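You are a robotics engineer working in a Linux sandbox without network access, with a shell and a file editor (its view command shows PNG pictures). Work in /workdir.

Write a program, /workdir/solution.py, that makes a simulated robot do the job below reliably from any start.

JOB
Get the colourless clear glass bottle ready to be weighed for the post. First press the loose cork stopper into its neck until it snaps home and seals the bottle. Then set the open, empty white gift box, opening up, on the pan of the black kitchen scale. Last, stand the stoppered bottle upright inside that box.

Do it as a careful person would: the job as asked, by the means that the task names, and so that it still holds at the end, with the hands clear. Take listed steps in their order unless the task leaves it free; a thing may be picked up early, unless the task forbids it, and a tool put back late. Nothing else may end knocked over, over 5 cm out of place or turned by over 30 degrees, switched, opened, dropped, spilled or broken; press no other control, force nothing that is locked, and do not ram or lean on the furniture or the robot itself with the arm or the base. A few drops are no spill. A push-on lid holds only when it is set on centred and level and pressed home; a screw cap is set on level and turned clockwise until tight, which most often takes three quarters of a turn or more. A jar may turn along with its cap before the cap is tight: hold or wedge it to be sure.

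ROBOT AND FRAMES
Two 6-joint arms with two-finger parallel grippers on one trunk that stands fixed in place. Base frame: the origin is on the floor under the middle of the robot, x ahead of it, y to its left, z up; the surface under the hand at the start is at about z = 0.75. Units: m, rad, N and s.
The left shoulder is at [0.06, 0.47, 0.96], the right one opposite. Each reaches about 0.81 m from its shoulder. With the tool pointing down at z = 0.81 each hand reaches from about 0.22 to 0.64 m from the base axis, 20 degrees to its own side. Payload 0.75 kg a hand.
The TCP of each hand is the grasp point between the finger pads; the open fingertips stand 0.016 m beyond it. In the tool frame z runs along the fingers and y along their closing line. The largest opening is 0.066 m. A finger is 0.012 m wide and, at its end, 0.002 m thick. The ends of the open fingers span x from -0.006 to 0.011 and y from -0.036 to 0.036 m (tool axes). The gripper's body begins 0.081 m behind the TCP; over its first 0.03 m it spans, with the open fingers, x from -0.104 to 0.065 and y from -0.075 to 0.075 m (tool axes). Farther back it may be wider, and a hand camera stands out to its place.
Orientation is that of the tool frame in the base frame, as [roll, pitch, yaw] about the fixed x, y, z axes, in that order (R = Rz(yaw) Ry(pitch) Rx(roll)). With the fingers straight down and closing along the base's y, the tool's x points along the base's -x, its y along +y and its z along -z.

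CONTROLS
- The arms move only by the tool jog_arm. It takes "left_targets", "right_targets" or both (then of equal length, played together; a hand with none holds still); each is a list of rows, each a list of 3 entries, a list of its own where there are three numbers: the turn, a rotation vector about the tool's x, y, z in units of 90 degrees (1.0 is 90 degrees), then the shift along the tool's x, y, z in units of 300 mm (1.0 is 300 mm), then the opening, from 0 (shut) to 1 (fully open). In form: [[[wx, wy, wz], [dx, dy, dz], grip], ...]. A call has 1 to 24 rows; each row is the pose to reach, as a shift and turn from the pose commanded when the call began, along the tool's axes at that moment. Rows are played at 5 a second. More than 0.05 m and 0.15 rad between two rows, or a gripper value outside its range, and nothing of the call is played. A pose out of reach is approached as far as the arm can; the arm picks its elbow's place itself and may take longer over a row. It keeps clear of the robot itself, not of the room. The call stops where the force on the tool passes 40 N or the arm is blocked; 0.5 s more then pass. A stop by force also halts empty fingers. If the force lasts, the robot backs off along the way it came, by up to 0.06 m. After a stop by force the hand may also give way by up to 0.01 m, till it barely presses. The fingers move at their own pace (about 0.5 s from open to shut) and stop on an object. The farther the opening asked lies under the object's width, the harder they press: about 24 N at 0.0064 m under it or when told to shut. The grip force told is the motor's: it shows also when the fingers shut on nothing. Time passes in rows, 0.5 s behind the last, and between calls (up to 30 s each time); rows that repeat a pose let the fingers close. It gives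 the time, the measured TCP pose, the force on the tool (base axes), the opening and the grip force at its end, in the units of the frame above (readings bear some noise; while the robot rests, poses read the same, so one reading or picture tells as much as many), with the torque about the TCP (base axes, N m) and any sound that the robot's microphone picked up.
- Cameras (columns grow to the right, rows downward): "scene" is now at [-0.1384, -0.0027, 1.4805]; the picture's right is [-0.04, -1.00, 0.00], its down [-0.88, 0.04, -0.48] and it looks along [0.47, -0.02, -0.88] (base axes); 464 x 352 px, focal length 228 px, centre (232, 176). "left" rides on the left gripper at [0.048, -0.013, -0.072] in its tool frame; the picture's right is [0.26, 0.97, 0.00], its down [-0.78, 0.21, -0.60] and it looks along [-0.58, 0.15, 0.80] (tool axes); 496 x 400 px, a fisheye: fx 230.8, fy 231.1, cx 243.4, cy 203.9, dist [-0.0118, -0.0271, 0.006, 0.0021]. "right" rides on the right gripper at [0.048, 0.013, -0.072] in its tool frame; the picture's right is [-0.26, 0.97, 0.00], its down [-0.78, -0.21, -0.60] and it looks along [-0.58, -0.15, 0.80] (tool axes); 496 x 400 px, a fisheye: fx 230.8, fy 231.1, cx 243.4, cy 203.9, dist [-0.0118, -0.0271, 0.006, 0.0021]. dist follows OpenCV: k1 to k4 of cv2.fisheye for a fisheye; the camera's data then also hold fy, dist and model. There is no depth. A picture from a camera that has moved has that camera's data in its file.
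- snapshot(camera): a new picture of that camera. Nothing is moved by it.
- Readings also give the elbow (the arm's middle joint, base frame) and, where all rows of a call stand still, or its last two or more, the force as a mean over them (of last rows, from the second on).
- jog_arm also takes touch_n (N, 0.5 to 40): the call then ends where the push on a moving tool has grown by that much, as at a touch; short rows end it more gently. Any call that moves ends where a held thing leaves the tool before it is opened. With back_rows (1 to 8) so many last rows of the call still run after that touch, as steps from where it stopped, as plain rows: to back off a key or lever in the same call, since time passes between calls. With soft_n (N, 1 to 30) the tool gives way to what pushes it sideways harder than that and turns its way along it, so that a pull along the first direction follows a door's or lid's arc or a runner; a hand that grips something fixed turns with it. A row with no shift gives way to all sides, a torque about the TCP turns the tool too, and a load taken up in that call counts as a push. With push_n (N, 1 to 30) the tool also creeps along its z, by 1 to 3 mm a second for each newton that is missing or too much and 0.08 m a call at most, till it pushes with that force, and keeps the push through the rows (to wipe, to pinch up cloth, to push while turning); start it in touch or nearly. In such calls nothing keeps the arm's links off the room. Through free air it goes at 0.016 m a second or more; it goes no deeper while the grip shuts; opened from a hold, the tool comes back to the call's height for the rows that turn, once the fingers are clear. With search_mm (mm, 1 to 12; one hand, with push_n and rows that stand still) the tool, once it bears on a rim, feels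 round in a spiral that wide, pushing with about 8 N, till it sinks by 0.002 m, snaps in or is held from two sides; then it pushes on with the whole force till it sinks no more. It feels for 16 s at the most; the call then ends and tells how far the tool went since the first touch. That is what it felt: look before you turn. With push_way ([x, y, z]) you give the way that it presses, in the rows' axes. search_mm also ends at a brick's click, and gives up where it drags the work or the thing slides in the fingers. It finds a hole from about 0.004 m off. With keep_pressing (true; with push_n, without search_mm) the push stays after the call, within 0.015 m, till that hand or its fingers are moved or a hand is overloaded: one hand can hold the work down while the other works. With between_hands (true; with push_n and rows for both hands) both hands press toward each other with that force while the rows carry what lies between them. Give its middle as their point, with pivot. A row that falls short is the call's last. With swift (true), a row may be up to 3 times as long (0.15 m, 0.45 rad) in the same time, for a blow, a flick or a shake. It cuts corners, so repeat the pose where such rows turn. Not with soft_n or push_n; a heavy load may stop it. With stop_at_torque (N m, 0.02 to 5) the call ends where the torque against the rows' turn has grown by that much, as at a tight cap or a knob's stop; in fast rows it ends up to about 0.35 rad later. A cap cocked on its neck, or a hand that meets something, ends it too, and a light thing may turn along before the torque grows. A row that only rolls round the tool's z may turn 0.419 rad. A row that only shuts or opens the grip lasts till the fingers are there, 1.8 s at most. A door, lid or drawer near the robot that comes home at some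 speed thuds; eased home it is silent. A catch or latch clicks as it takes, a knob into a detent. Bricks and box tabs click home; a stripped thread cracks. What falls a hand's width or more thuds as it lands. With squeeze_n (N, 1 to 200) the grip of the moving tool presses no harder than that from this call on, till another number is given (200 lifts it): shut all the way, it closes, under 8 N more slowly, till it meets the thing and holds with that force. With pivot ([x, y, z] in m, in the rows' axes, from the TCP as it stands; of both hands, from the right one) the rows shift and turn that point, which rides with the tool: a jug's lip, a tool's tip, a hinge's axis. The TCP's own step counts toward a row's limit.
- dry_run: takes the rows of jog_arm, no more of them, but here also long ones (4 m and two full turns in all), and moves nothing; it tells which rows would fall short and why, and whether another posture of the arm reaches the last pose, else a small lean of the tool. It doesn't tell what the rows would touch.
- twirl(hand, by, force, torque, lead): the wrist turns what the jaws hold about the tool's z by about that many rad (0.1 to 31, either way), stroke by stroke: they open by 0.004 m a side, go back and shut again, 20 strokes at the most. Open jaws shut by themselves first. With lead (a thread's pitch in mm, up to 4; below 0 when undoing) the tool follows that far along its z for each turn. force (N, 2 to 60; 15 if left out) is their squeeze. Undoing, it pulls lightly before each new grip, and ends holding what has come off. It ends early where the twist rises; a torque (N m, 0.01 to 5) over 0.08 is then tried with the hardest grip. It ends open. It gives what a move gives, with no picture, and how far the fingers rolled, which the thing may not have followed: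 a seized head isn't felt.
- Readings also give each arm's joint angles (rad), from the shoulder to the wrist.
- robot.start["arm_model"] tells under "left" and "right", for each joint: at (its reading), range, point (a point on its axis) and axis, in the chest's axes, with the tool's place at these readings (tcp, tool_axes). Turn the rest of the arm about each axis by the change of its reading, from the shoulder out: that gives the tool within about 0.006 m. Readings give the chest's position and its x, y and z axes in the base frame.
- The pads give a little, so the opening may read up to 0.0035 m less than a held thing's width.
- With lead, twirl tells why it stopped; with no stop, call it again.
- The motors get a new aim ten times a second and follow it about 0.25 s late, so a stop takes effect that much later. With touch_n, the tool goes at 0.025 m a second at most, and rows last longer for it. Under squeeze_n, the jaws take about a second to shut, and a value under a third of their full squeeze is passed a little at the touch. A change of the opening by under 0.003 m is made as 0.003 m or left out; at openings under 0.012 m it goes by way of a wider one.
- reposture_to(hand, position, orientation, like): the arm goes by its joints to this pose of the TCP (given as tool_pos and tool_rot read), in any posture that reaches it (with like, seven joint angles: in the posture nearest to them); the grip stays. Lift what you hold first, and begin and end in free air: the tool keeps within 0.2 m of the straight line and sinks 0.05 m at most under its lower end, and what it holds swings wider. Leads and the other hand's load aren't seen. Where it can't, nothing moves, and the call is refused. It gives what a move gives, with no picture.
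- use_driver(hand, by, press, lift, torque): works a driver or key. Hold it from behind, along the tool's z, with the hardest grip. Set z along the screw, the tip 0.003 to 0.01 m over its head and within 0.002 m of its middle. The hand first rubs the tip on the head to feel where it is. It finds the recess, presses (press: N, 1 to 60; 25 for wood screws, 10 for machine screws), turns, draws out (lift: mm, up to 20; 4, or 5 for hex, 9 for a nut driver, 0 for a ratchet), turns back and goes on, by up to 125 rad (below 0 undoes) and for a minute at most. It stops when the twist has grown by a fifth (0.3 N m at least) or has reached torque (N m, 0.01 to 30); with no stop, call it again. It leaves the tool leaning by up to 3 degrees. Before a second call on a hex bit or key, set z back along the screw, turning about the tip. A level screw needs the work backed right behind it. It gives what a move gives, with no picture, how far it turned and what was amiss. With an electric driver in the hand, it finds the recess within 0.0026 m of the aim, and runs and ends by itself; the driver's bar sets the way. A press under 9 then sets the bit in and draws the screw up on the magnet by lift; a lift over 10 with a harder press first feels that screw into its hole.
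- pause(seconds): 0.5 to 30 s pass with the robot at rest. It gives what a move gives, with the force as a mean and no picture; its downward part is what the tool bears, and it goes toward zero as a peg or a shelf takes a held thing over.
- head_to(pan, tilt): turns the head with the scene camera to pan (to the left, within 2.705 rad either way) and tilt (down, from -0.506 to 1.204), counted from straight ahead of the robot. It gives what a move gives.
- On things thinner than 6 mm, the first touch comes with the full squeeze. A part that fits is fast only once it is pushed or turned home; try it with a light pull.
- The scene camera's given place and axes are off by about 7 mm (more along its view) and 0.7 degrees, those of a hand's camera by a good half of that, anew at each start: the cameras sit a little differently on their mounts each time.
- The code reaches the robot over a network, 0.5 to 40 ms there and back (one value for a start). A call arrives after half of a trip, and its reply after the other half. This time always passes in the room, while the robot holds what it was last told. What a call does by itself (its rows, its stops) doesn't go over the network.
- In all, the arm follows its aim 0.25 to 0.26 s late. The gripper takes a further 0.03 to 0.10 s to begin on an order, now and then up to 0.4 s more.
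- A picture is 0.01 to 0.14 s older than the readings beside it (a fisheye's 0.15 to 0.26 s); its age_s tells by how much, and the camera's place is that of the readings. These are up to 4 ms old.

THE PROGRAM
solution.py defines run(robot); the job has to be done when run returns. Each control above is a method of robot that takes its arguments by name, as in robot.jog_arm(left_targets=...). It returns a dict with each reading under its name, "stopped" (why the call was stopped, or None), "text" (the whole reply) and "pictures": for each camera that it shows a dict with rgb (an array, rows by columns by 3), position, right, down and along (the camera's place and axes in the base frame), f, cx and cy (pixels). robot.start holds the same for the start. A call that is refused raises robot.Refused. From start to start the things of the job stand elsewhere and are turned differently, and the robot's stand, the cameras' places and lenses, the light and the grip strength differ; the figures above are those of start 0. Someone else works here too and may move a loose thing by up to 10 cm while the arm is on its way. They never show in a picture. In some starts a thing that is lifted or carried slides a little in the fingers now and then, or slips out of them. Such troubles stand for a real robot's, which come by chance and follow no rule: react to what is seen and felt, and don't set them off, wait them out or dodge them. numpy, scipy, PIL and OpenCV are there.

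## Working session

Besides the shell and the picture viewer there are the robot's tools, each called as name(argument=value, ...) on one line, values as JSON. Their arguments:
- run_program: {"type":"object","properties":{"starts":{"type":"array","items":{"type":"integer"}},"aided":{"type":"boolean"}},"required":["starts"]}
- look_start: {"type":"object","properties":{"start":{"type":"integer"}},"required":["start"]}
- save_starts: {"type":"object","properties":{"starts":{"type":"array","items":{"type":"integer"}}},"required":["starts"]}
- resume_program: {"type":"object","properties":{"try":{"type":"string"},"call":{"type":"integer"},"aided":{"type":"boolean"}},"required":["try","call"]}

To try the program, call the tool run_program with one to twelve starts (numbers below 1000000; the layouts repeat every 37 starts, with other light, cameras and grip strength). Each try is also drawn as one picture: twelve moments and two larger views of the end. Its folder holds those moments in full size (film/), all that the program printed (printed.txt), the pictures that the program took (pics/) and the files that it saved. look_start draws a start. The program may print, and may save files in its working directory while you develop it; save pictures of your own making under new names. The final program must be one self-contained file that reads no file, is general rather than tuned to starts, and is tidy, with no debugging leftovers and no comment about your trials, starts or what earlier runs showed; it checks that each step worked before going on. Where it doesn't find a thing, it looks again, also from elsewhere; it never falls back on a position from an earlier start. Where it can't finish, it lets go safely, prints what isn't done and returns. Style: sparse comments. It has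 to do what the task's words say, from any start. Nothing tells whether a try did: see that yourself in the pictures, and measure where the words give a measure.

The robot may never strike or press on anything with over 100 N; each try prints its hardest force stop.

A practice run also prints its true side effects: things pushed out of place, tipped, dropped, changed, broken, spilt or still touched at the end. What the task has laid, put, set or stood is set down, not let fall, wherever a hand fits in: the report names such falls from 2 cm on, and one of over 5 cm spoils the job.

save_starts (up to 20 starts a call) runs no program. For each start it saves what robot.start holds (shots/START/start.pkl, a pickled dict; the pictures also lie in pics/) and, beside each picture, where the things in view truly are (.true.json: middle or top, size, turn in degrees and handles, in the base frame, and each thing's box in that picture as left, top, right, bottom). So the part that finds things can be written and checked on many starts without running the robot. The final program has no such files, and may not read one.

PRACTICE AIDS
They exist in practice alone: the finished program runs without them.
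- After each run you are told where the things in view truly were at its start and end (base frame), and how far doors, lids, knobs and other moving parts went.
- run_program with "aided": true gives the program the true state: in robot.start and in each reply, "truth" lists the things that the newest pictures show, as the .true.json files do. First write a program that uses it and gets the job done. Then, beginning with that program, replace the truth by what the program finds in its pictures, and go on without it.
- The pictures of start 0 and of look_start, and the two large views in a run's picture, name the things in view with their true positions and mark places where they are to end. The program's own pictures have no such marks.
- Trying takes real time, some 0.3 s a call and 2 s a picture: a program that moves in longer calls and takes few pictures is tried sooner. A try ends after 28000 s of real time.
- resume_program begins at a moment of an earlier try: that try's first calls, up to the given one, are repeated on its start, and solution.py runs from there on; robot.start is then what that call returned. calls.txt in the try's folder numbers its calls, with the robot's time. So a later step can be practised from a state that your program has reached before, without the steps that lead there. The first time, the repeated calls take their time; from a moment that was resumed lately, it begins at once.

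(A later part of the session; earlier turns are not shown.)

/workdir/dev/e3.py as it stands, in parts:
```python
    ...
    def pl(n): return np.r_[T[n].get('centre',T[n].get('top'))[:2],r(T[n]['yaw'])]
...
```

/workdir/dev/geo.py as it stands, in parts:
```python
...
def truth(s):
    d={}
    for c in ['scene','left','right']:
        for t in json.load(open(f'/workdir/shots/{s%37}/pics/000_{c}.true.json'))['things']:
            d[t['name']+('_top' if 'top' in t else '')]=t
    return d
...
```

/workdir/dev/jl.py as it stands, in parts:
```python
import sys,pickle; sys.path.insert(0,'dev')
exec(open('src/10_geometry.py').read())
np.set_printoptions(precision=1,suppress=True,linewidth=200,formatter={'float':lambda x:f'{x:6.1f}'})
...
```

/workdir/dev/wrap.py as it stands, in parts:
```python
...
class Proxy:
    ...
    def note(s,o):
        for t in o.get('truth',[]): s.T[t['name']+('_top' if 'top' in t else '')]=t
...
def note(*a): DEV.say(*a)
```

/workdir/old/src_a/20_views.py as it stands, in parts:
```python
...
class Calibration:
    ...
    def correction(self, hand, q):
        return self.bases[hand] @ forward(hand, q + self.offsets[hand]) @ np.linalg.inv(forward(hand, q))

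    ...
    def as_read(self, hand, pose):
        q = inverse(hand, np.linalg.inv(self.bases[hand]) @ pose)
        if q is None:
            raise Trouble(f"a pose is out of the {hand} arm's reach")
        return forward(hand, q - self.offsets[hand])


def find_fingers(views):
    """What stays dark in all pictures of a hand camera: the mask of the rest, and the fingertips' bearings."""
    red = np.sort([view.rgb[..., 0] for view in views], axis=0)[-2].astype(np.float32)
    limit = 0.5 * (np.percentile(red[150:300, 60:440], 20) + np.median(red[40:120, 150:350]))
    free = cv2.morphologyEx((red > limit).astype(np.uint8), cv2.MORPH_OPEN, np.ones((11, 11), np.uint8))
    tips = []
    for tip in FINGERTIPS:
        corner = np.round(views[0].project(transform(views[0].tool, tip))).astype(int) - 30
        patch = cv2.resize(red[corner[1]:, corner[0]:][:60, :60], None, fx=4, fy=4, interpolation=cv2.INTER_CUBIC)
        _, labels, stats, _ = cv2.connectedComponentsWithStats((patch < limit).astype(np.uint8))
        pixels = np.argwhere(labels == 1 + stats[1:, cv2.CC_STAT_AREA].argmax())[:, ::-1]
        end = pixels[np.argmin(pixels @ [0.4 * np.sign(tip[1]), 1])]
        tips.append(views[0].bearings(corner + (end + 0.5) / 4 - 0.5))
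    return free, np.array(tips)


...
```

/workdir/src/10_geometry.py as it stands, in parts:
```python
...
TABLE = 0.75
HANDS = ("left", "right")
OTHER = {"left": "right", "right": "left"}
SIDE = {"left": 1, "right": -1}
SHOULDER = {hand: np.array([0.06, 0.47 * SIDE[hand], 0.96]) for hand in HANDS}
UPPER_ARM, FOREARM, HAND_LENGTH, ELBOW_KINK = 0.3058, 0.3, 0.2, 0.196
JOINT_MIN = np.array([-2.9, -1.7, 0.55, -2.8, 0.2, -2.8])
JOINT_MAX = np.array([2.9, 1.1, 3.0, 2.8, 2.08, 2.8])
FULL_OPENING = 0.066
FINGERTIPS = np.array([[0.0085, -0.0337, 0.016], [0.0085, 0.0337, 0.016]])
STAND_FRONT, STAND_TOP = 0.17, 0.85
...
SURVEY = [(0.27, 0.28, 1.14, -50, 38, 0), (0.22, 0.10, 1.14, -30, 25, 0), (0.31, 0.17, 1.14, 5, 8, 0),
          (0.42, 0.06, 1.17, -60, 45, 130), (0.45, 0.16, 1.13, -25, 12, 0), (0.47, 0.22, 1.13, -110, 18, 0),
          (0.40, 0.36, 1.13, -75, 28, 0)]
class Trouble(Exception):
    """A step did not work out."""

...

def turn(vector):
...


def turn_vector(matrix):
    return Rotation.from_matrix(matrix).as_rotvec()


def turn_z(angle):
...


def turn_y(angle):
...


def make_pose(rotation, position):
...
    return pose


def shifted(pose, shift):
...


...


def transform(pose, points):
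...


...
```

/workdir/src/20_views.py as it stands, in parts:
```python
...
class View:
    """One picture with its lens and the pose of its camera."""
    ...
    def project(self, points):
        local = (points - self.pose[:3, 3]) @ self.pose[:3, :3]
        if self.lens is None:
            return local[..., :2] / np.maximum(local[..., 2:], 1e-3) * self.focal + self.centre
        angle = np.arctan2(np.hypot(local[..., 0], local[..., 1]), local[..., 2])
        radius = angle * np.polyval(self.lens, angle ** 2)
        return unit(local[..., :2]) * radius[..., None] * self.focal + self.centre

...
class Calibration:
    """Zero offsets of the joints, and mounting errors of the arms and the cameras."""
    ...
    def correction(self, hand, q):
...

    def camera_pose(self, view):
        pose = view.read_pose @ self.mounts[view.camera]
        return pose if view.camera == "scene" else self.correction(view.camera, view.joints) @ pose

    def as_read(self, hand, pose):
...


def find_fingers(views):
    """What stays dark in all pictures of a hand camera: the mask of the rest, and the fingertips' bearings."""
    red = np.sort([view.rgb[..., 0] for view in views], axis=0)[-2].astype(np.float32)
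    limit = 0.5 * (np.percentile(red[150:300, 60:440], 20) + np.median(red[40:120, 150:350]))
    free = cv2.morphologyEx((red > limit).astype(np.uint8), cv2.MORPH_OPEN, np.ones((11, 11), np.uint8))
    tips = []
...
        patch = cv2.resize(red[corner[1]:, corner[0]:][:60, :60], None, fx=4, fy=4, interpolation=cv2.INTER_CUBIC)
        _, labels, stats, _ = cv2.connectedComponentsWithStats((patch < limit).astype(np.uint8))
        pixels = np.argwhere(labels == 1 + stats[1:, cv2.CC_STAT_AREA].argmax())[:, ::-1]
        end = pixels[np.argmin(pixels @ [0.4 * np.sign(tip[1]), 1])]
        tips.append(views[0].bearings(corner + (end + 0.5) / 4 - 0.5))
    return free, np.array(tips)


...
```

```bash
cd /workdir; mkdir -p old; cp -r src old/src_a
python3 - <<'E'
s=open('src/10_geometry.py').read()
head=s[:s.index('# Geometry.')]
body='''# Geometry. A pose is a 4x4 matrix in the base frame; most functions also take stacks of them.

def turn(vector):
    return Rotation.from_rotvec(vector).as_matrix()


def turn_vector(matrix):
    return Rotation.from_matrix(matrix).as_rotvec()


def turn_z(angle):
    matrix = np.zeros(np.shape(angle) + (3, 3))
    matrix[..., 0, 0] = matrix[..., 1, 1] = np.cos(angle)
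    matrix[..., 0, 1], matrix[..., 1, 0], matrix[..., 2, 2] = -np.sin(angle), np.sin(angle), 1
    return matrix


def turn_y(angle):
    return turn_z(angle)[..., [1, 2, 0], :][..., [1, 2, 0]]


def make_pose(rotation, position):
    pose = np.zeros(np.broadcast_shapes(np.shape(rotation)[:-2], np.shape(position)[:-1]) + (4, 4))
    pose[..., :3, :3], pose[..., :3, 3], pose[..., 3, 3] = rotation, position, 1
    return pose


def shifted(pose, shift):
    return make_pose(pose[..., :3, :3], pose[..., :3, 3] + shift)


def backed(pose, distance):
    return shifted(pose, -distance * pose[..., :3, 2])


def transform(pose, points):
    return np.asarray(points) @ np.swapaxes(pose[..., :3, :3], -1, -2) + pose[..., None, :3, 3]


def length(vectors):
    return np.linalg.norm(vectors, axis=-1)


def unit(vectors):
    return vectors / (length(vectors)[..., None] + 1e-12)


def combinations(*ranges):
    return np.array(np.meshgrid(*ranges, indexing="ij")).reshape(len(ranges), -1)


def elbow_of(hand, q):
    return SHOULDER[hand] + UPPER_ARM * (turn_z(q[..., 0]) @ turn_y(q[..., 1] + ELBOW_KINK))[..., 2]


def forward(hand, q):
    forearm = turn_z(q[..., 0]) @ turn_y(q[..., 1] + q[..., 2])
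    tool = forearm @ turn_z(q[..., 3]) @ turn_y(q[..., 4]) @ turn_z(q[..., 5])
    return make_pose(tool, elbow_of(hand, q) + FOREARM * forearm[..., 2] + HAND_LENGTH * tool[..., 2])


def inverse(hand, pose):
    """Elbow-up joint angles for a tool pose; the arm is stretched out where it is too short."""
    wrist = backed(pose, HAND_LENGTH)[..., :3, 3] - SHOULDER[hand]
    reach = np.clip(length(wrist), 0.05, UPPER_ARM + FOREARM - 1e-6)
    swing = np.arctan2(wrist[..., 1], wrist[..., 0])
    rise = np.arccos((UPPER_ARM ** 2 + reach ** 2 - FOREARM ** 2) / (2 * UPPER_ARM * reach))
    shoulder = np.arccos(unit(wrist)[..., 2]) - rise - ELBOW_KINK
    elbow = np.arccos((reach ** 2 - UPPER_ARM ** 2 - FOREARM ** 2) / (2 * UPPER_ARM * FOREARM)) + ELBOW_KINK
    rest = turn_y(-shoulder - elbow) @ turn_z(-swing) @ pose[..., :3, :3]
    return np.stack([swing, shoulder, elbow, np.arctan2(rest[..., 1, 2], rest[..., 0, 2]),
                     np.arccos(np.clip(rest[..., 2, 2], -1, 1)), np.arctan2(rest[..., 2, 1], -rest[..., 2, 0])], -1)


def hand_pose(point, heading, tilt, roll=0.0, depth=0.0):
    """The tool leaning toward a heading, with the point between its pads, this deep behind the TCP."""
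    rotation = turn_z(heading) @ turn_y(np.pi - tilt) @ turn_z(roll)
    return make_pose(rotation, point - rotation @ [0.0025, 0, -depth])


def outward(hand, pose):
    return np.arctan2(pose[..., 1, 3] - SHOULDER[hand][1], pose[..., 0, 3] - SHOULDER[hand][0])


def yaw_of(pose):
    return np.arctan2(pose[..., 1, 0], pose[..., 0, 0])


def wrapped(angle, period=2 * np.pi):
    return (angle + period / 2) % period - period / 2


def gap(a, b):
    """Distance and angle between two poses."""
    cosine = ((a * b)[..., :3, :3].sum((-1, -2)) - 1) / 2
    return length((a - b)[..., :3, 3]), np.arccos(np.clip(cosine, -1, 1))


def straight(a, b, step):
    distance, angle = gap(a, b)
    shares = np.linspace(0, 1, 2 + int(max(distance, 0.33 * angle) / step))[1:, None]
    twist = turn_vector(b[:3, :3] @ a[:3, :3].T)
    return list(make_pose(turn(shares * twist) @ a[:3, :3], a[:3, 3] + shares * (b - a)[:3, 3]))


def by_joints(hand, a, b):
    for count in itertools.count(2):
        poses = forward(hand, np.linspace(a, b, count))
        if (np.max(gap(poses[1:], poses[:-1]), axis=1) < [0.04, 0.125]).all():
            return list(poses[1:])


'''
open('src/10_geometry.py','w').write(head+body)
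s=open('src/20_views.py').read()
s=s.replace('''    for tip in FINGERTIPS:
        corner = np.round(views[0].project(transform(views[0].tool, tip))).astype(int) - 30
''','''    for tip, expected in zip(FINGERTIPS, views[0].project(transform(views[0].tool, FINGERTIPS))):
        corner = np.round(expected).astype(int) - 30
''')
s=s.replace('''        q = inverse(hand, np.linalg.inv(self.bases[hand]) @ pose)
        if q is None:
            raise Trouble(f"a pose is out of the {hand} arm's reach")
        return forward(hand, q - self.offsets[hand])''','''        return forward(hand, inverse(hand, np.linalg.inv(self.bases[hand]) @ pose) - self.offsets[hand])''')
s=s.replace('''        return self.bases[hand] @ forward(hand, q + self.offsets[hand]) @ np.linalg.inv(forward(hand, q))''','''        true, read = forward(hand, np.array([q + self.offsets[hand], q]))
        return self.bases[hand] @ true @ np.linalg.inv(read)''')
open('src/20_views.py','w').write(s)
E
cat > src/40_motion.py <<'E'
# Clearance. An arm is a set of balls; an obstacle is a post (x, y, radius, top).

def arm_balls(hand, pose, q, opening=FULL_OPENING):
    balls = [[0.048, -0.013 * SIDE[hand], -0.078, 0.02], [-0.075, 0, -0.105, 0.036], [-0.045, 0, -0.135, 0.03],
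             [0, 0, -0.105, 0.04], [0, 0, -0.15, 0.04], [0, 0, -0.2, 0.06]]
    for side in (-1, 1):
        balls.append([0, 0.048 * side, -0.105, 0.04])
        balls += [[0.002, side * (opening / 2 + out), z, radius] for out, z, radius in
                  ((0, 0.008, 0.008), (0.003, -0.015, 0.012), (0.01, -0.04, 0.018), (0.018, -0.065, 0.024))]
    balls = np.array(balls)
    forearm = np.linspace(backed(pose, HAND_LENGTH)[..., :3, 3], elbow_of(hand, q), 7, axis=-2)
    return np.concatenate([transform(pose, balls[:, :3]), forearm], -2), np.r_[balls[:, 3], np.full(7, 0.052)]


def outside(aside, above):
    return np.where((aside > 0) & (above > 0), np.hypot(aside, above), np.maximum(aside, above))


def clearance(hand, pose, posts, opening=FULL_OPENING, other_arm=None, slack=0.0):
    """Least distance of the arm from the obstacles; -1 where it cannot take the pose."""
    q = inverse(hand, pose)
    centres, radii = arm_balls(hand, pose, q, opening)
    room = outside(centres[..., 0] - STAND_FRONT, centres[..., 2] - STAND_TOP)
    for x, y, radius, top in posts:
        room = np.minimum(room, outside(length(centres[..., :2] - [x, y]) - radius, centres[..., 2] - top))
    for centre, radius in zip(*other_arm or ()):
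        room = np.minimum(room, length(centres - centre) - radius - 0.01)
    possible = ((q > JOINT_MIN - 2 * slack) & (q < JOINT_MAX + slack)).all(-1)
    return np.where(possible & (centres[..., 2] - radii > TABLE).all(-1), (room - radii).min(-1), -1.0)


class Rig:
    """The robot, moved and read in the calibrated frame."""

    def __init__(self, robot):
        self.robot, self.reading = robot, robot.start
        self.calibration = Calibration()
        self.commanded = {hand: self.read_pose(hand) for hand in HANDS}
        self.opening = dict.fromkeys(HANDS, FULL_OPENING)
        self.free = {}
        self.heard = ""

    def read_pose(self, hand):
        rotation = Rotation.from_euler("xyz", self.reading[f"{hand}_tool_rot"]).as_matrix()
        return make_pose(rotation, self.reading[f"{hand}_tool_pos"])

    def joints(self, hand):
        return np.delete(self.reading[f"{hand}_joint angles"], 2) * np.where([1, 0, 0, 1, 0, 1], -SIDE[hand], 1)

    def tool(self, hand):
        return self.calibration.correction(hand, self.joints(hand)) @ self.read_pose(hand)

    def width(self, hand):
        return self.reading[f"{hand}_gripper_width"]

    def push(self, hand):
        return self.reading[f"{hand}_contact_force"][2]

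    def look(self, camera):
        picture = self.robot.snapshot(camera=camera)["pictures"][camera]
        view = View(camera, picture, self.read_pose(camera) if camera in HANDS else None)
        view.pose = self.calibration.camera_pose(view)
        view.free = self.free.get(camera, view.free)
        return view

    def play(self, hand, poses, hold=0, **options):
        """Command these poses, given as the motors read them, one a row."""
        poses = poses + poses[-1:] * hold
        for first in range(0, len(poses), 24):
            part = poses[first:first + 24]
            steps = np.linalg.inv(self.commanded[hand]) @ np.array(part)
            rows = [[(turn_vector(step[:3, :3]) / (np.pi / 2)).tolist(), (step[:3, 3] / 0.3).tolist(),
                     self.opening[hand] / FULL_OPENING] for step in steps]
            self.reading = self.robot.jog_arm(**{f"{hand}_targets": rows}, **options)
            self.commanded[hand] = part[-1]
            self.heard += self.reading["text"]
            if self.reading["stopped"] or "out of reach" in self.reading["text"]:
                self.commanded[hand] = self.read_pose(hand)
                raise Trouble(f"the {hand} arm was stopped ({self.reading['stopped'] or 'out of reach'})")

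    def grip(self, hand, opening, **options):
        self.opening[hand] = opening
        self.play(hand, [self.commanded[hand]], hold=2, **options)

    def glide(self, hand, pose, step=0.02, hold=0):
        """Move straight, keeping the lead that the command has over the soft joints."""
        now, goal, command = self.read_pose(hand), self.calibration.as_read(hand, pose), self.commanded[hand]
        twist = turn(turn_vector(goal[:3, :3] @ now[:3, :3].T))
        aim = make_pose(twist @ command[:3, :3], (command + goal - now)[:3, 3])
        self.play(hand, straight(command, aim, step), hold)

    def bend(self, hand, *changes):
        """Change the command of the three big joints, one row each."""
        rows = inverse(hand, self.commanded[hand]) + np.pad(changes, ((0, 0), (0, 3)))
        self.play(hand, list(forward(hand, rows)))

    def levers(self, hand, point):
        """How a point of the tool moves with each of the three big joints."""
        places = transform(forward(hand, self.joints(hand) + 1e-4 * np.eye(4, 6, -1)), point)[:, 0]
        return (places[1:] - places[0]).T / 1e-4

    def nod(self, hand, rise):
        """Move up or down by the shoulder alone, the one joint that does not stick and jump."""
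        angle = rise / self.levers(hand, np.zeros(3))[2, 1]
        self.bend(hand, *np.linspace(0, [0, angle, 0], 2 + int(abs(rise) / 0.006))[1:])

    def settle(self, hand, point, goal, within=0.001):
        """Bring a point of the tool to the goal by small hops, which free the joints from their friction."""
        for _ in range(8):
            error = goal - transform(self.tool(hand), point)[0]
            if length(error * [1, 1, 0.6]) < within:
                break
            change = np.linalg.solve(self.levers(hand, point), error)
            self.bend(hand, change + HOP, change + HOP, change, change)

    def travel(self, hand, pose, posts):
        """Go by the joints, round the obstacles."""
        other = OTHER[hand]
        other_arm = arm_balls(other, self.tool(other), self.joints(other))
        ends = start, goal = np.array([self.joints(hand), inverse(hand, self.calibration.as_read(hand, pose))])

        def room(q):
            tool = self.calibration.correction(hand, q) @ forward(hand, q)
            return np.minimum(clearance(hand, tool, posts, self.width(hand), other_arm, slack=0.15),
                              tool[..., 2, 3] - TABLE - 0.06)

        def clear(a, b):
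            path = np.linspace(a, b, 3 + int(np.abs((b - a) * [3, 3, 3, 1, 1, 1]).max() / 0.1))[1:]
            away = gap(forward(hand, path)[:, None], forward(hand, ends))[0]
            return (room(path) > np.minimum(0.04, (at_ends - 0.004 + 0.15 * away).min(1))).all()

        at_ends = np.maximum(room(ends), [-0.05, 0.005])
        rng = np.random.default_rng(0)
        vias = start + rng.random((4000, 1)) * (goal - start) + rng.normal(0, 0.7, (4000, 6)) * rng.random((4000, 1))
        vias = vias[room(vias) > 0.02]
        for via in vias[np.argsort(length((vias[:, None] - ends) * [2, 2, 2, 1, 1, 0.5]).sum(1))]:
            if clear(start, via) and clear(via, goal):
                path = by_joints(hand, start, via) + by_joints(hand, via, goal)
                return self.play(hand, straight(self.commanded[hand], path[0], 0.045) + path[1:], hold=3)
        raise Trouble(f"there is no clear way for the {hand} arm")

    def park(self, hand, posts):
        if max(gap(self.tool(hand), survey_pose(hand, SURVEY[-1]))) > 0.05:
            self.travel(hand, survey_pose(hand, SURVEY[-1]), posts)

    def survey(self):
        """Pictures of the table from all round."""
        for hand in HANDS:
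            self.park(hand, ANYTHING)
        views = []
        for hand, stop in itertools.product(HANDS, SURVEY):
            self.travel(hand, survey_pose(hand, stop), ANYTHING)
            views.append(self.look(hand))
        return views + [self.look("scene")]

    def calibrate(self, views):
        tips = {}
        for hand in HANDS:
            self.free[hand], tips[hand] = find_fingers([view for view in views if view.camera == hand])
        for view in views:
            view.free = self.free.get(view.camera, view.free)
        self.calibration, agreement = calibrate(views, tips)
        for view in views:
            view.pose = self.calibration.camera_pose(view)
        if agreement < 0.5:
            raise Trouble("the cameras' pictures do not agree")


def survey_pose(hand, stop):
    x, y, z, heading, tilt, roll = stop
    side = SIDE[hand]
    return hand_pose(np.array([x, side * y, z]), *np.radians([side * heading, tilt, side * roll]))


E
cat > dev/consts.py <<'E'
BOTTLE_HEIGHT, SHOULDER_HEIGHT, NECK_GRIP_HEIGHT = 0.277, 0.21, 0.247
BOX_WIDTH, BOX_HEIGHT, BOX_WALL, PINCH_OPENING, BOX_LIFT = 0.101, 0.052, 0.0035, 0.026, 0.045
CORK_HEIGHT, CORK_HEAD, SCALE_HEIGHT = 0.029, 0.011, 0.018
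HOP = np.array([0.014, -0.045, -0.02])
ANYTHING = [(0.4, 0.0, 0.6, TABLE + BOTTLE_HEIGHT + 0.02)]


E
cat > src/50_plans.py <<'E'
# Choice of hand and grasp. A thing's pose has its origin under its middle; a grasp is the tool's pose in that frame.

def bottle_posts(bottle):
    x, y, z = bottle[:3, 3]
    return [(x, y, 0.04, z + SHOULDER_HEIGHT), (x, y, 0.018, z + BOTTLE_HEIGHT + 0.02)]


def box_posts(box):
    return [(box[0, 3], box[1, 3], 0.07, box[2, 3] + BOX_HEIGHT)]


def upright(pose, yaw, height=None):
    return make_pose(turn_z(yaw), [pose[0, 3], pose[1, 3], pose[2, 3] if height is None else height])


def strain(hand, pose, posts, opening=FULL_OPENING, margin=0.012):
    """The cost of a pose for being near obstacles or the end of the arm's reach."""
    room, q = clearance(hand, pose, posts, opening), inverse(hand, pose)
    return (np.where(room > margin, 40 * np.maximum(0, margin + 0.025 - room), np.inf)
            + 2 * np.maximum(0, 0.95 - q[..., 2]) + 2 * np.maximum(0, 0.5 - q[..., 4]))


def path_is_clear(hand, poses, posts, opening, margin=0.012):
    path = np.array([pose for a, b in zip(poses, poses[1:]) for pose in straight(a, b, 0.03)])
    return clearance(hand, path, posts, opening).min() > margin and np.abs(np.diff(inverse(hand, path), axis=0)).max() < 0.6


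def cheapest(options):
    return [option[1:] for option in sorted(options, key=lambda option: option[0]) if option[0] < np.inf]


def over_neck(hand, bottle, height, tilt, aside=0.0, depth=0.0):
    return hand_pose(bottle[:3, 3] + (BOTTLE_HEIGHT + height) * Z, outward(hand, bottle) + aside, tilt, depth=depth)


def plan_cork(cork, bottle, posts):
    """The hand, a grasp across the cork's head, and the angle between the fingers and the cork."""
    lying = cork[2, 2] < 0.7
    heading, tilt = np.radians(combinations(range(0, 360, 180 if lying else 10), range(15, 95, 5)))
    grasps = hand_pose((CORK_HEIGHT - CORK_HEAD / 2) * Z, heading, tilt, depth=-0.006)
    options = []
    for hand in HANDS:
        cost = (2 * np.abs(tilt - 0.35) + 0.2 * np.abs(inverse(hand, cork @ grasps)[:, 5])
                + sum(strain(hand, backed(cork @ grasps, back), posts) for back in (0, 0.04, 0.08)) / 2
                + strain(hand, over_neck(hand, bottle, 0.04, tilt), []))
        options += zip(cost, [hand] * len(cost), grasps, tilt)
    for option in cheapest(options):
        return option
    raise Trouble("neither hand can get at the cork")


def box_waypoint(box, goal, bottle):
    """Where the box passes on its way to the goal, round the bottle."""
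    ends = np.array([box[:2, 3], goal[:2, 3]])
    vias = ends[0] + combinations(*[np.linspace(-0.2, 0.2, 21)] * 2).T
    room = length(np.linspace(vias[:, None], ends, 20) - bottle[:2, 3]).min((0, 2))
    needed = min(0.135, length(ends - bottle[:2, 3]).min() - 0.002)
    cost = length(vias[:, None] - ends) @ [1.1, 1] + 100 * np.maximum(0, needed - room)
    return vias[np.argmin(cost + (vias[:, 0] < STAND_FRONT + 0.085))]


def plan_box(box, goal, bottle, clutter):
    """The hand, a pinch on one wall of the box, and the box's way to above the goal; or None."""
    posts, height, via = bottle_posts(bottle), TABLE + BOX_LIFT, box_waypoint(box, goal, bottle)
    quarter, wall, along, tilt, skew = combinations(range(4), (-1, 1), (0, -0.022), np.radians(range(0, 61, 10)),
                                                    np.radians(range(-120, 121, 15)))
    points = np.stack([along, wall * (BOX_WIDTH - BOX_WALL) / 2, 0 * wall + BOX_HEIGHT - 0.014], -1)
    grasps = make_pose(turn_z(quarter * np.pi / 2), 0 * Z) @ hand_pose(points, 0.0, tilt)
    spins = wrapped(yaw_of(goal) - yaw_of(box), np.pi / 2) + skew
    crowding = 40 * np.maximum(0, 0.05 - clutter((box @ grasps)[:, :2, 3]))
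    options = []
    for hand in HANDS:
        cost = (1.4 * np.abs(tilt - 0.2) - 20 * along + 0.25 * np.abs(spins) + 2 * np.abs(wrapped(skew, np.pi / 2))
                + crowding + strain(hand, box @ grasps, posts, PINCH_OPENING)
                + strain(hand, upright(goal, yaw_of(box) + spins) @ grasps, posts, PINCH_OPENING))
        options += zip(cost, [hand] * len(cost), grasps, spins)
    for hand, grasp, spin in cheapest(options):
        end = upright(goal, yaw_of(box) + spin, height)
        way = [upright(box, yaw_of(box), height), make_pose(turn_z(yaw_of(box)), [*via, height]), end]
        poses = np.array([shifted(box, 0.08 * Z), box, *way, shifted(end, -BOX_LIFT * Z), shifted(end, 0.05 * Z)])
        if path_is_clear(hand, poses @ grasp, posts, PINCH_OPENING):
            return hand, grasp, way
    return None


def plan_relay(box, pan, bottle, clutter):
    """A move of the box to a free spot from where a hand can take it on to the pan."""
    spots = box[:2, 3] + combinations(*[np.linspace(-0.21, 0.21, 15)] * 2).T
    on_pan = np.abs((spots - pan[:2, 3]) @ pan[:2, :2] + [PAN_OFFSET, 0])
    spots = spots[(clutter(spots) > 0.07) & (length(spots - bottle[:2, 3]) > 0.125) & (spots[:, 0] > STAND_FRONT + 0.1)
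                  & (outside(*(on_pan - SCALE_SIZE / 2).T) > 0.075)]
    options = [(length(spot - SHOULDER[hand][:2]) + 0.5 * length(spot - box[:2, 3]), hand, make_pose(np.eye(3), [*spot, TABLE]))
               for spot in spots for hand in HANDS if SIDE[hand] * (pan - box)[1, 3] > 0]
    for hand, spot in cheapest(options):
        plan = plan_box(box, upright(spot, outward(hand, spot)), bottle, clutter)
        if plan and plan_box(upright(spot, yaw_of(plan[2][-1])), pan, bottle, clutter):
            return plan
    raise Trouble("neither hand can bring the box to the scale")


def plan_bottle(bottle, box):
    """The hand, a grasp of the bottle's neck, and the bottle's pose in the box, as square to it as may be."""
    tilt, aside, end_aside = np.radians(combinations(range(20, 90, 10), range(-45, 46, 15), range(-40, 41, 5)))
    options = []
    for hand in HANDS:
        heading = outward(hand, bottle) + aside - yaw_of(bottle)
        grasps = hand_pose(NECK_GRIP_HEIGHT * Z, heading, tilt, depth=0.004)
        ends = upright(box, outward(hand, box) + end_aside - heading, box[2, 3] + BOX_WALL)
        cost = (np.abs(tilt - 0.87) + 0.4 * (np.abs(aside) + np.abs(end_aside))
                + 2 * np.abs(wrapped(yaw_of(ends) - yaw_of(box), np.pi / 2))
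                + strain(hand, bottle @ grasps, []) + strain(hand, ends @ grasps, []))
        options += zip(cost, [hand] * len(cost), grasps, ends)
    for hand, grasp, end in cheapest(options):
        way = np.array([bottle, shifted(bottle, 0.11 * Z), shifted(end, 0.09 * Z), end]) @ grasp
        if path_is_clear(hand, [backed(way[0], 0.08), *way, backed(way[-1], 0.08)], box_posts(box), FULL_OPENING):
            return hand, grasp, end
    raise Trouble("neither hand can bring the bottle to the box")


E
echo 'SCALE_SIZE, PAN_OFFSET = np.array([0.22, 0.17]), 0.018
' >> dev/consts.py
cat > dev/tplan.py <<'E'
import sys,time; sys.path.insert(0,'dev')
from geo import truth
for f in 'src/10_geometry.py src/20_views.py dev/consts.py src/40_motion.py src/50_plans.py'.split(): exec(open(f).read())
np.set_printoptions(precision=2,suppress=True,linewidth=200)
print([round(float(clearance('left',survey_pose('left',s),ANYTHING)),3) for s in SURVEY])
clutter=lambda p:np.full(len(p),1.0)
for s in range(37):
    T=truth(s); pl=lambda n,z=TABLE,a=0:make_pose(turn_z(np.radians(T[n]['yaw']+a)),[*T[n].get('centre',T[n].get('top'))[:2],z])
    t=time.time(); B,X,P=pl('clear gift bottle'),pl('gift box'),pl('kitchen scale pan_top',.768,90)
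    C=pl('clear gift bottle stopper') if s!=33 else make_pose(np.eye(3),[.56,.1,.75]); tl=lambda g:round(np.degrees(np.arccos(-g[2,2])))
    h,g,tilt=plan_cork(C,B,bottle_posts(B)+box_posts(X)); o=f'{s} cork {h[0]}{tl(g)} {float(clearance(h,C@g,bottle_posts(B))):.3f}'
    a=plan_box(X,P,B,clutter)
    if not a:
        a=plan_relay(X,P,B,clutter); o+=f' relay {a[0][0]}{tl(a[1])} {a[2][-1][:2,3]}'; X=upright(a[2][-1],yaw_of(a[2][-1]),TABLE); a=plan_box(X,P,B,clutter)
    E=upright(P,yaw_of(a[2][-1])); o+=f' box {a[0][0]}{tl(a[1])} sk{np.degrees(wrapped(yaw_of(E)-yaw_of(P),np.pi/2)):.0f} el{inverse(a[0],X@a[1])[2]:.2f},{inverse(a[0],E@a[1])[2]:.2f}'
    h,g,e=plan_bottle(B,E); print(o,f'bot {h[0]}{tl(g)} {np.degrees(wrapped(yaw_of(e)-yaw_of(E),np.pi/2)):.0f} t{time.time()-t:.1f}')
E
python3 dev/tplan.py
```

```text
[0.079, 0.078, 0.077, 0.091, 0.067, 0.068, 0.068]
0 cork l45 0.026 box r10 sk0 el0.98,2.02 bot l50 -1 t0.1
1 cork l35 0.013 box r10 sk0 el1.12,2.02 bot r50 -3 t0.1
2 cork l15 0.053 box r40 sk0 el0.98,2.05 bot r40 2 t0.1
3 cork l20 0.048 box r60 sk0 el1.35,2.19 bot r40 0 t0.1
4 cork l45 0.017 box r40 sk0 el0.90,1.49 bot r40 2 t0.1
5 cork l20 0.073 box l40 sk0 el1.06,1.03 bot l50 0 t0.1Traceback (most recent call last):
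  File "/workdir/dev/tplan.py", line 11, in <module>
    h,g,tilt=plan_cork(C,B,bottle_posts(B)+box_posts(X)); o=f'{s} cork {h[0]}{tl(g)} {float(clearance(h,C@g,bottle_posts(B))):.3f}'
             ~~~~~~~~~^^^^^^^^^^^^^^^^^^^^^^^^^^^^^^^^^^
  File "<string>", line 49, in plan_cork
Trouble: neither hand can get at the cork
```

```bash
cd /workdir; cat > /tmp/t.py <<'E'
import sys,time; sys.path.insert(0,'dev')
from geo import truth
for f in 'src/10_geometry.py src/20_views.py dev/consts.py src/40_motion.py src/50_plans.py'.split(): exec(open(f).read())
np.set_printoptions(precision=0,suppress=True,linewidth=200)
for s in (6,1):
    T=truth(s); pl=lambda n,z=TABLE,a=0:make_pose(turn_z(np.radians(T[n]['yaw']+a)),[*T[n].get('centre',T[n].get('top'))[:2],z])
    B,C=pl('clear gift bottle'),pl('clear gift bottle stopper')
    hs=np.arange(-90,31,10); print('   ',hs)
    for t in range(20,70,5):
        P=hand_pose(C[:3,3]+.0235*Z,np.radians(hs),np.radians(t)+0*hs,depth=-.006)
        STAND_TOP=.85; a=clearance('left',P,bottle_posts(B)); STAND_TOP=.5; b=clearance('left',P,bottle_posts(B))
        print(t,(a*1e3).clip(-99).astype(int),(b*1e3).clip(-99).astype(int))
E
python3 /tmp/t.py; ls runs/005_start12/film | head -20
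```

```text
    [-90 -80 -70 -60 -50 -40 -30 -20 -10   0  10  20  30]
20 [-37 -26 -16 -12 -18 -24 -29 -33 -36 -37 -37 -34 -30] [-37 -26 -16 -12 -18 -24 -29 -33 -36 -37 -37 -34 -30]
25 [-29 -18  -8 -99 -99 -99 -21 -24 -25 -26 -25 -24 -22] [-29 -18  -8 -99 -99 -99 -21 -24 -25 -26 -25 -24 -22]
30 [-23 -13  -5 -99 -99 -99 -12 -13 -14 -14 -14 -13 -12] [-23 -13  -5 -99 -99 -99 -12 -13 -14 -14 -14 -13 -12]
35 [-18 -10  -5  -2 -99  -2  -2  -2  -2  -2  -2  -2  -2] [-18 -10  -5  -2 -99  -2  -2  -2  -2  -2  -2  -2  -2]
40 [-16  -8  -5 -99 -99 -99   7   8   8   8   8   8   7] [-16  -8  -5 -99 -99 -99   7   8   8   8   8   8   7]
45 [-14  -7 -99 -99 -99 -99 -99  12  11  11  11  12  14] [-14  -7 -99 -99 -99 -99 -99  18  20  20  20  19  14]
50 [-12 -99 -99 -99 -99 -99 -99 -99  -2  -2  -2  -2   0] [-12 -99 -99 -99 -99 -99 -99 -99  24  30  25  19  13]
55 [-99 -99 -99 -99 -99 -99 -99 -99 -99 -16 -16 -16 -15] [-99 -99 -99 -99 -99 -99 -99 -99 -99  29  25  19  13]
60 [-99 -99 -99 -99 -99 -99 -99 -99 -99 -99 -31 -31 -31] [-99 -99 -99 -99 -99 -99 -99 -99 -99 -99  25  19  13]
65 [-99 -99 -99 -99 -99 -99 -99 -99 -99 -99 -99 -99 -99] [-99 -99 -99 -99 -99 -99 -99 -99 -99 -99 -99 -99 -99]
    [-90 -80 -70 -60 -50 -40 -30 -20 -10   0  10  20  30]
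20 [  0  -6 -11 -99 -99 -21 -22 -20 -17 -13  -8  -2   1] [  0  -6 -11 -99 -99 -21 -22 -20 -17 -13  -8  -2   1]
25 [  2  -1 -99 -99 -99 -99 -10  -9  -7  -5  -2   1   5] [  2  -1 -99 -99 -99 -99 -10  -9  -7  -5  -2   1   5]
30 [  6   5 -99 -99 -99 -99  -3   0  -2  -1   2   0  -3] [  6   5 -99 -99 -99 -99   1   1   2   3   4   6   8]
35 [ 12   4  -2 -99 -99 -12 -12  -9  -6  -5  -5  -9 -12] [ 12  12  12 -99 -99  12  12  12  12  12  12  12  12]
40 [ 12   1 -99 -99 -99 -99 -21 -19 -14  -8 -14 -19 -21] [ 14  19 -99 -99 -99 -99  24  24  23  22  20  15  11]
45 [ 12 -99 -99 -99 -99 -99 -99 -27 -23 -16 -23 -27 -29] [ 14 -99 -99 -99 -99 -99 -99  35  31  25  20  15  11]
50 [-99 -99 -99 -99 -99 -99 -99 -99 -30 -23 -30 -34 -36] [-99 -99 -99 -99 -99 -99 -99 -99  31  25  20  15  11]
55 [-99 -99 -99 -99 -99 -99 -99 -99 -99 -29 -36 -40 -41] [-99 -99 -99 -99 -99 -99 -99 -99 -99  25  20  15  11]
60 [-99 -99 -99 -99 -99 -99 -99 -99 -99 -99 -41 -45 -46] [-99 -99 -99 -99 -99 -99 -99 -99 -99 -99  20  15  11]
65 [-99 -99 -99 -99 -99 -99 -99 -99 -99 -99 -99 -99 -99] [-99 -99 -99 -99 -99 -99 -99 -99 -99 -99 -99 -99 -99]
00_0s.png
01_13s.png
02_24s.png
03_43s.png
04_54s.png
05_67s.png
06_82s.png
07_94s.png
08_106s.png
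09_127s.png
10_142s.png
11_150s.png
```

```bash
cd /workdir; sed -i 's/strain(hand, backed(cork @ grasps, back), posts) for back/strain(hand, backed(cork @ grasps, back), posts, margin=0.008) for back/' src/50_plans.py; python3 dev/tplan.py 2>&1 | cut -c1-150
```

```text
[0.079, 0.078, 0.077, 0.091, 0.067, 0.068, 0.068]
0 cork l45 0.026 box r10 sk0 el0.98,2.02 bot l50 -1 t0.1
1 cork l35 0.013 box r10 sk0 el1.12,2.02 bot r50 -3 t0.1
2 cork l15 0.053 box r40 sk0 el0.98,2.05 bot r40 2 t0.1
3 cork l20 0.048 box r60 sk0 el1.35,2.19 bot r40 0 t0.1
4 cork l45 0.017 box r40 sk0 el0.90,1.49 bot r40 2 t0.1
5 cork l20 0.073 box l40 sk0 el1.06,1.03 bot l50 0 t0.1
6 cork l40 0.008 box r10 sk0 el0.88,1.88 bot l50 -1 t0.1
7 cork l35 0.009 box r10 sk0 el0.98,1.88 bot l50 -2 t0.1
8 cork l40 0.033 relay l20 [0.52 0.04] box r40 sk0 el0.94,1.62 bot r50 -1 t0.2
9 cork l35 0.010 box r20 sk0 el0.91,1.98 bot l50 1 t0.1
10 cork l30 0.023 box r50 sk0 el0.91,2.27 bot r50 -2 t0.1
11 cork l45 0.022 box r30 sk0 el0.95,1.93 bot l60 -2 t0.1
12 cork l45 0.022 box r40 sk0 el0.96,2.16 bot r40 2 t0.1
13 cork l20 0.025 box r40 sk0 el0.88,1.83 bot r40 -0 t0.1
14 cork l20 0.032 box r40 sk0 el0.86,2.03 bot r50 0 t0.1
15 cork l20 0.062 box l30 sk0 el1.70,0.82 bot r40 -0 t0.1
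16 cork l20 0.047 box r30 sk0 el0.88,2.05 bot r40 -1 t0.1
17 cork l15 0.073 box r40 sk0 el0.86,2.00 bot r40 2 t0.1
18 cork l25 0.051 relay l10 [0.44 0.02] box r20 sk0 el0.98,1.79 bot r40 1 t0.2
19 cork l15 0.039 relay l10 [0.5 0.1] box r40 sk0 el0.84,1.55 bot l50 -0 t0.3
20 cork l20 0.033 box r40 sk0 el0.88,2.22 bot l50 0 t0.1
21 cork l20 0.033 box r10 sk0 el0.77,1.88 bot l50 1 t0.1
22 cork l40 0.019 box r40 sk0 el0.88,2.00 bot r50 2 t0.1
23 cork l20 0.031 box l50 sk0 el1.35,1.02 bot l50 1 t0.1
24 cork l20 0.043 relay l10 [0.5  0.08] box r40 sk0 el1.00,1.76 bot l40 -1 t0.2
25 cork l30 0.021 box l40 sk-15 el0.92,0.84 bot r50 0 t0.1
26 cork l20 0.040 relay l50 [ 0.6  -0.02] box r40 sk0 el0.90,1.84 bot l50 -1 t1.1
27 cork l20 0.035 box r30 sk0 el0.83,1.79 bot r40 1 t0.1
28 cork l20 0.020 box r40 sk0 el1.06,2.00 bot r40 -1 t0.1
29 cork l45 0.022 relay l40 [0.46 0.08] box r50 sk0 el1.01,1.76 bot l50 -1 t0.2
30 cork l45 0.022 box r30 sk0 el1.01,2.08 bot r50 2 t0.1
31 cork l45 0.020 box r40 sk0 el0.97,1.87 bot r50 0 t0.1
32 cork l20 0.024 box r20 sk0 el0.98,2.13 bot r40 -1 t0.1
33 cork l20 0.046 box r30 sk0 el0.90,1.78 bot r50 0 t0.1
34 cork l40 0.008 box l20 sk0 el1.38,1.06 bot l40 -2 t0.1
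35 cork l20 0.062 box l40 sk15 el1.39,0.83 bot r40 3 t0.1
36 cork l40 0.023 box r20 sk0 el1.07,1.98 bot r50 3 t0.1
```

```bash
cd /workdir; python3 - <<'E'
s=open('src/50_plans.py').read()
s=s.replace("np.where(room > margin, 40 * np.maximum(0, margin + 0.025 - room), np.inf)","np.where(room > margin, 0.04 / np.clip(room, margin, 0.04), np.inf)")
open('src/50_plans.py','w').write(s)
E
cat > dev/e4.py <<'E'
CK,BO,BX,PN='clear gift bottle stopper','clear gift bottle','gift box','kitchen scale pan_top'
def tp(n):
    t=DEV.T[n]
    if n==PN: return make_pose(turn_z(np.radians(t['yaw']+90)),t['top'])
    return make_pose(turn_z(np.radians(t['yaw'])),np.array(t['centre'])-Z*{CK:.0145,BO:.138,BX:.026}[n])
def run(robot):
    rig=Rig(robot); r=np.radians
    rig.reading=robot.head_to(pan=0.0,tilt=0.95)
    rig.calibrate(rig.survey())
    T=DEV.T; O=np.zeros(3); clutter=lambda p:np.full(len(p),1.0)
    posts=lambda:bottle_posts(tp(BO))+box_posts(tp(BX))
    def st(h,tag,look=False,names=(CK,BO)):
        if look: rig.look(h if look is True else look)
        note(tag,rig.tool(h)[:3,3],'ld',np.round((rig.commanded[h]-rig.read_pose(h))[:3,3]*1e3).astype(int),'F',np.round(rig.reading[h+'_contact_force']).astype(int),rig.width(h),*([(T[n]['centre'],T[n]['tilt']) for n in names] if look else []))
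    for _ in range(4):
        c=tp(CK); h,g,tilt=plan_cork(c,tp(BO),posts()); note('plan',h,np.degrees(tilt))
        rig.travel(h,backed(c@g,0.08),posts()); st(h,'cork8',True)
        if gap(c,tp(CK))[0]>0.003: note('MOVED'); continue
        rig.glide(h,backed(c@g,0.04),hold=2); st(h,'cork4',True)
        if gap(c,tp(CK))[0]>0.003: note('MOVED'); rig.glide(h,backed(c@g,0.09)); continue
        rig.glide(h,backed(c@g,0.003),0.01); rig.settle(h,O,(c@g)[:3,3]); st(h,'cork0',True)
        if gap(c,tp(CK))[0]>0.003: note('MOVED'); rig.glide(h,backed(c@g,0.09)); continue
        break
    rig.grip(h,0); st(h,'held',True); held=np.linalg.inv(rig.tool(h))@tp(CK); tip=held[:3,3]
    rig.nod(h,0.025); rig.glide(h,backed(rig.tool(h),0.08),hold=2); st(h,'lifted',True)
    def H(dz,aside=0):
        P=over_neck(h,tp(BO),0,tilt,aside); return shifted(P,tp(BO)[:3,3]+(BOTTLE_HEIGHT+dz)*Z-transform(P,tip)[0])
    for a in (-35,35,0): rig.travel(h,H(0.045,r(a)),posts()); st(h,'neck',True)
    b=tp(BO); o=OTHER[h]; d=turn_z(outward(o,b))[:,0]
    rig.travel(o,hand_pose(b[:3,3]+0.29*Z-0.13*d,outward(o,b),r(50)),posts())
    rig.glide(h,H(0.022),hold=2); st(h,'hover22',True)
    rig.glide(h,H(0.009),0.01); st(h,'hover9')
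    L=rig.levers(h,tip)[:,1]; goal=tp(BO)[:3,3]+BOTTLE_HEIGHT*Z+0.005*L/L[2]
    for _ in range(2):
        rig.settle(h,tip,goal,0.0006); st(h,'hover',True); note('err',(transform(rig.tool(h),tip)[0]-goal)*1e3)
        if _==0: goal[:2]+=0.7*(tp(BO)-tp(CK))[:2,3]+0.7*0.005*L[:2]/L[2]
    rig.look(o)
    for i in range(5):
        rig.nod(h,-0.003); st(h,'down',True)
    rig.look(o)
    rig.grip(h,0.045); st(h,'open',True)
    rig.nod(h,0.03); rig.glide(h,shifted(rig.tool(h),0.03*Z),hold=2); st(h,'up',True); rig.look(o)
    b=tp(BO); top=T[CK]['foot_top_z'][1]
    for t in range(0,50,5):
        P=over_neck(h,b,top-1.027+0.025,r(t),depth=-0.016)
        if clearance(h,P,[])>0: break
    note('tilt',t); rig.glide(h,P,hold=2); st(h,'above',True); rig.grip(h,0.012); tip=np.array([0.0025,0,0.016]); goal=np.r_[b[:2,3],top+0.006]
    rig.glide(h,shifted(P,-0.016*Z),0.01); rig.settle(h,tip,goal); st(h,'prepress',True); rig.heard=''
    for i in range(24):
        e=goal-transform(rig.tool(h),tip)[0]; e[2]=-0.002; e[:2]*=0.7
        rig.bend(h,np.linalg.solve(rig.levers(h,tip),e)); st(h,'press',i%3==2)
        if rig.push(h)>34 or 'click' in rig.heard: break
    st(h,'pressed',o)
    rig.play(h,straight(rig.commanded[h],rig.read_pose(h),0.01)); st(h,'relax')
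    rig.nod(h,0.03); rig.grip(h,FULL_OPENING); rig.glide(h,over_neck(h,b,0.05,r(30)),hold=2); st(h,'after',True); rig.look(o)
    for k in (o,h): rig.park(k,posts())
    rig.look('scene')
    N=(BX,BO)
    for _ in range(4):
        x=tp(BX); P=tp(PN)
        if x[2,3]>0.76: break
        p=plan_box(x,P,tp(BO),clutter); floor=P[2,3] if p else TABLE
        h,g,way=p or plan_relay(x,P,tp(BO),clutter); note(h,g[:3,2],[w[:2,3] for w in way])
        rig.travel(h,shifted(x@g,0.08*Z),posts()); st(h,'box8',True,N)
        if gap(x,tp(BX))[0]>0.003: note('MOVED'); rig.park(h,posts()); continue
        rig.opening[h]=PINCH_OPENING; rig.glide(h,shifted(x@g,0.04*Z)); rig.settle(h,O,(x@g)[:3,3]+0.04*Z,0.002); st(h,'box4',True,N)
        rig.glide(h,x@g,0.01); rig.settle(h,O,(x@g)[:3,3],0.002); st(h,'box0',True,N)
        rig.grip(h,0,squeeze_n=12); st(h,'boxheld',True,N); g=np.linalg.inv(x)@rig.tool(h); rig.nod(h,0.02)
        for w in way: rig.glide(h,w@g,0.015,hold=1); st(h,'carry',True,N)
        rig.look('scene'); E=upright(way[-1],yaw_of(way[-1]),floor)@g
        rig.glide(h,shifted(E,0.012*Z),0.01); rig.settle(h,O,E[:3,3]+0.008*Z,0.002); st(h,'low',True,N)
        for i in range(3): rig.nod(h,-0.003); st(h,'set',True,N)
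        rig.grip(h,PINCH_OPENING); rig.nod(h,0.014); rig.glide(h,shifted(rig.tool(h),0.07*Z)); rig.grip(h,FULL_OPENING,squeeze_n=200); st(h,'boxset',True,N)
        rig.park(h,posts()); rig.look('scene')
    for _ in range(4):
        b=tp(BO); x=tp(BX); h,g,end=plan_bottle(b,x); o=OTHER[h]; note(h,g[:3,2])
        rig.travel(h,shifted(backed(b@g,0.07),0.02*Z),posts()); st(h,'bot7',True,N)
        if gap(b,tp(BO))[0]>0.003: note('MOVED'); rig.park(h,posts()); continue
        rig.glide(h,backed(b@g,0.04),hold=2); st(h,'bot4',True,N)
        rig.glide(h,b@g,0.01); rig.settle(h,O,(b@g)[:3,3],0.0015); st(h,'bot0',True,N)
        if gap(b,tp(BO))[0]>0.003: note('MOVED'); rig.glide(h,backed(b@g,0.07)); rig.park(h,posts()); continue
        break
    rig.grip(h,0); st(h,'botheld',True,N); g=np.linalg.inv(b)@rig.tool(h); N=(BO,CK)
    rig.nod(h,0.03); st(h,'lift',True,N)
    for dz in (0.03,0.1,0.1): rig.glide(h,shifted(b@g,dz*Z),0.012,hold=1); st(h,'lift',True,N)
    rig.look('scene'); rig.look(o)
    for _ in range(2): rig.glide(h,shifted(end@g,0.075*Z),0.012,hold=1); st(h,'over',True,N)
    rig.look('scene'); rig.look(o); note('box',x[:3,3])
    for dz in (0.045,0.025,0.012): rig.glide(h,shifted(end@g,dz*Z),0.008); st(h,'low',True,N)
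    for i in range(8):
        z=rig.tool(h)[2,3]; rig.nod(h,-0.003); st(h,'set',True,N)
        if z-rig.tool(h)[2,3]<0.001 and i>2: break
    rig.grip(h,FULL_OPENING); st(h,'open',True,N)
    rig.nod(h,0.014); rig.glide(h,backed(rig.tool(h),0.08),0.012,hold=2); st(h,'back',True,N)
    rig.park(h,posts()); rig.look(h); rig.look(o); rig.look('scene')
E
cat src/10_geometry.py src/20_views.py dev/consts.py src/40_motion.py src/50_plans.py dev/e4.py dev/wrap.py > solution.py; python3 -c "exec(open('solution.py').read())"
```

```text
(no output)
```

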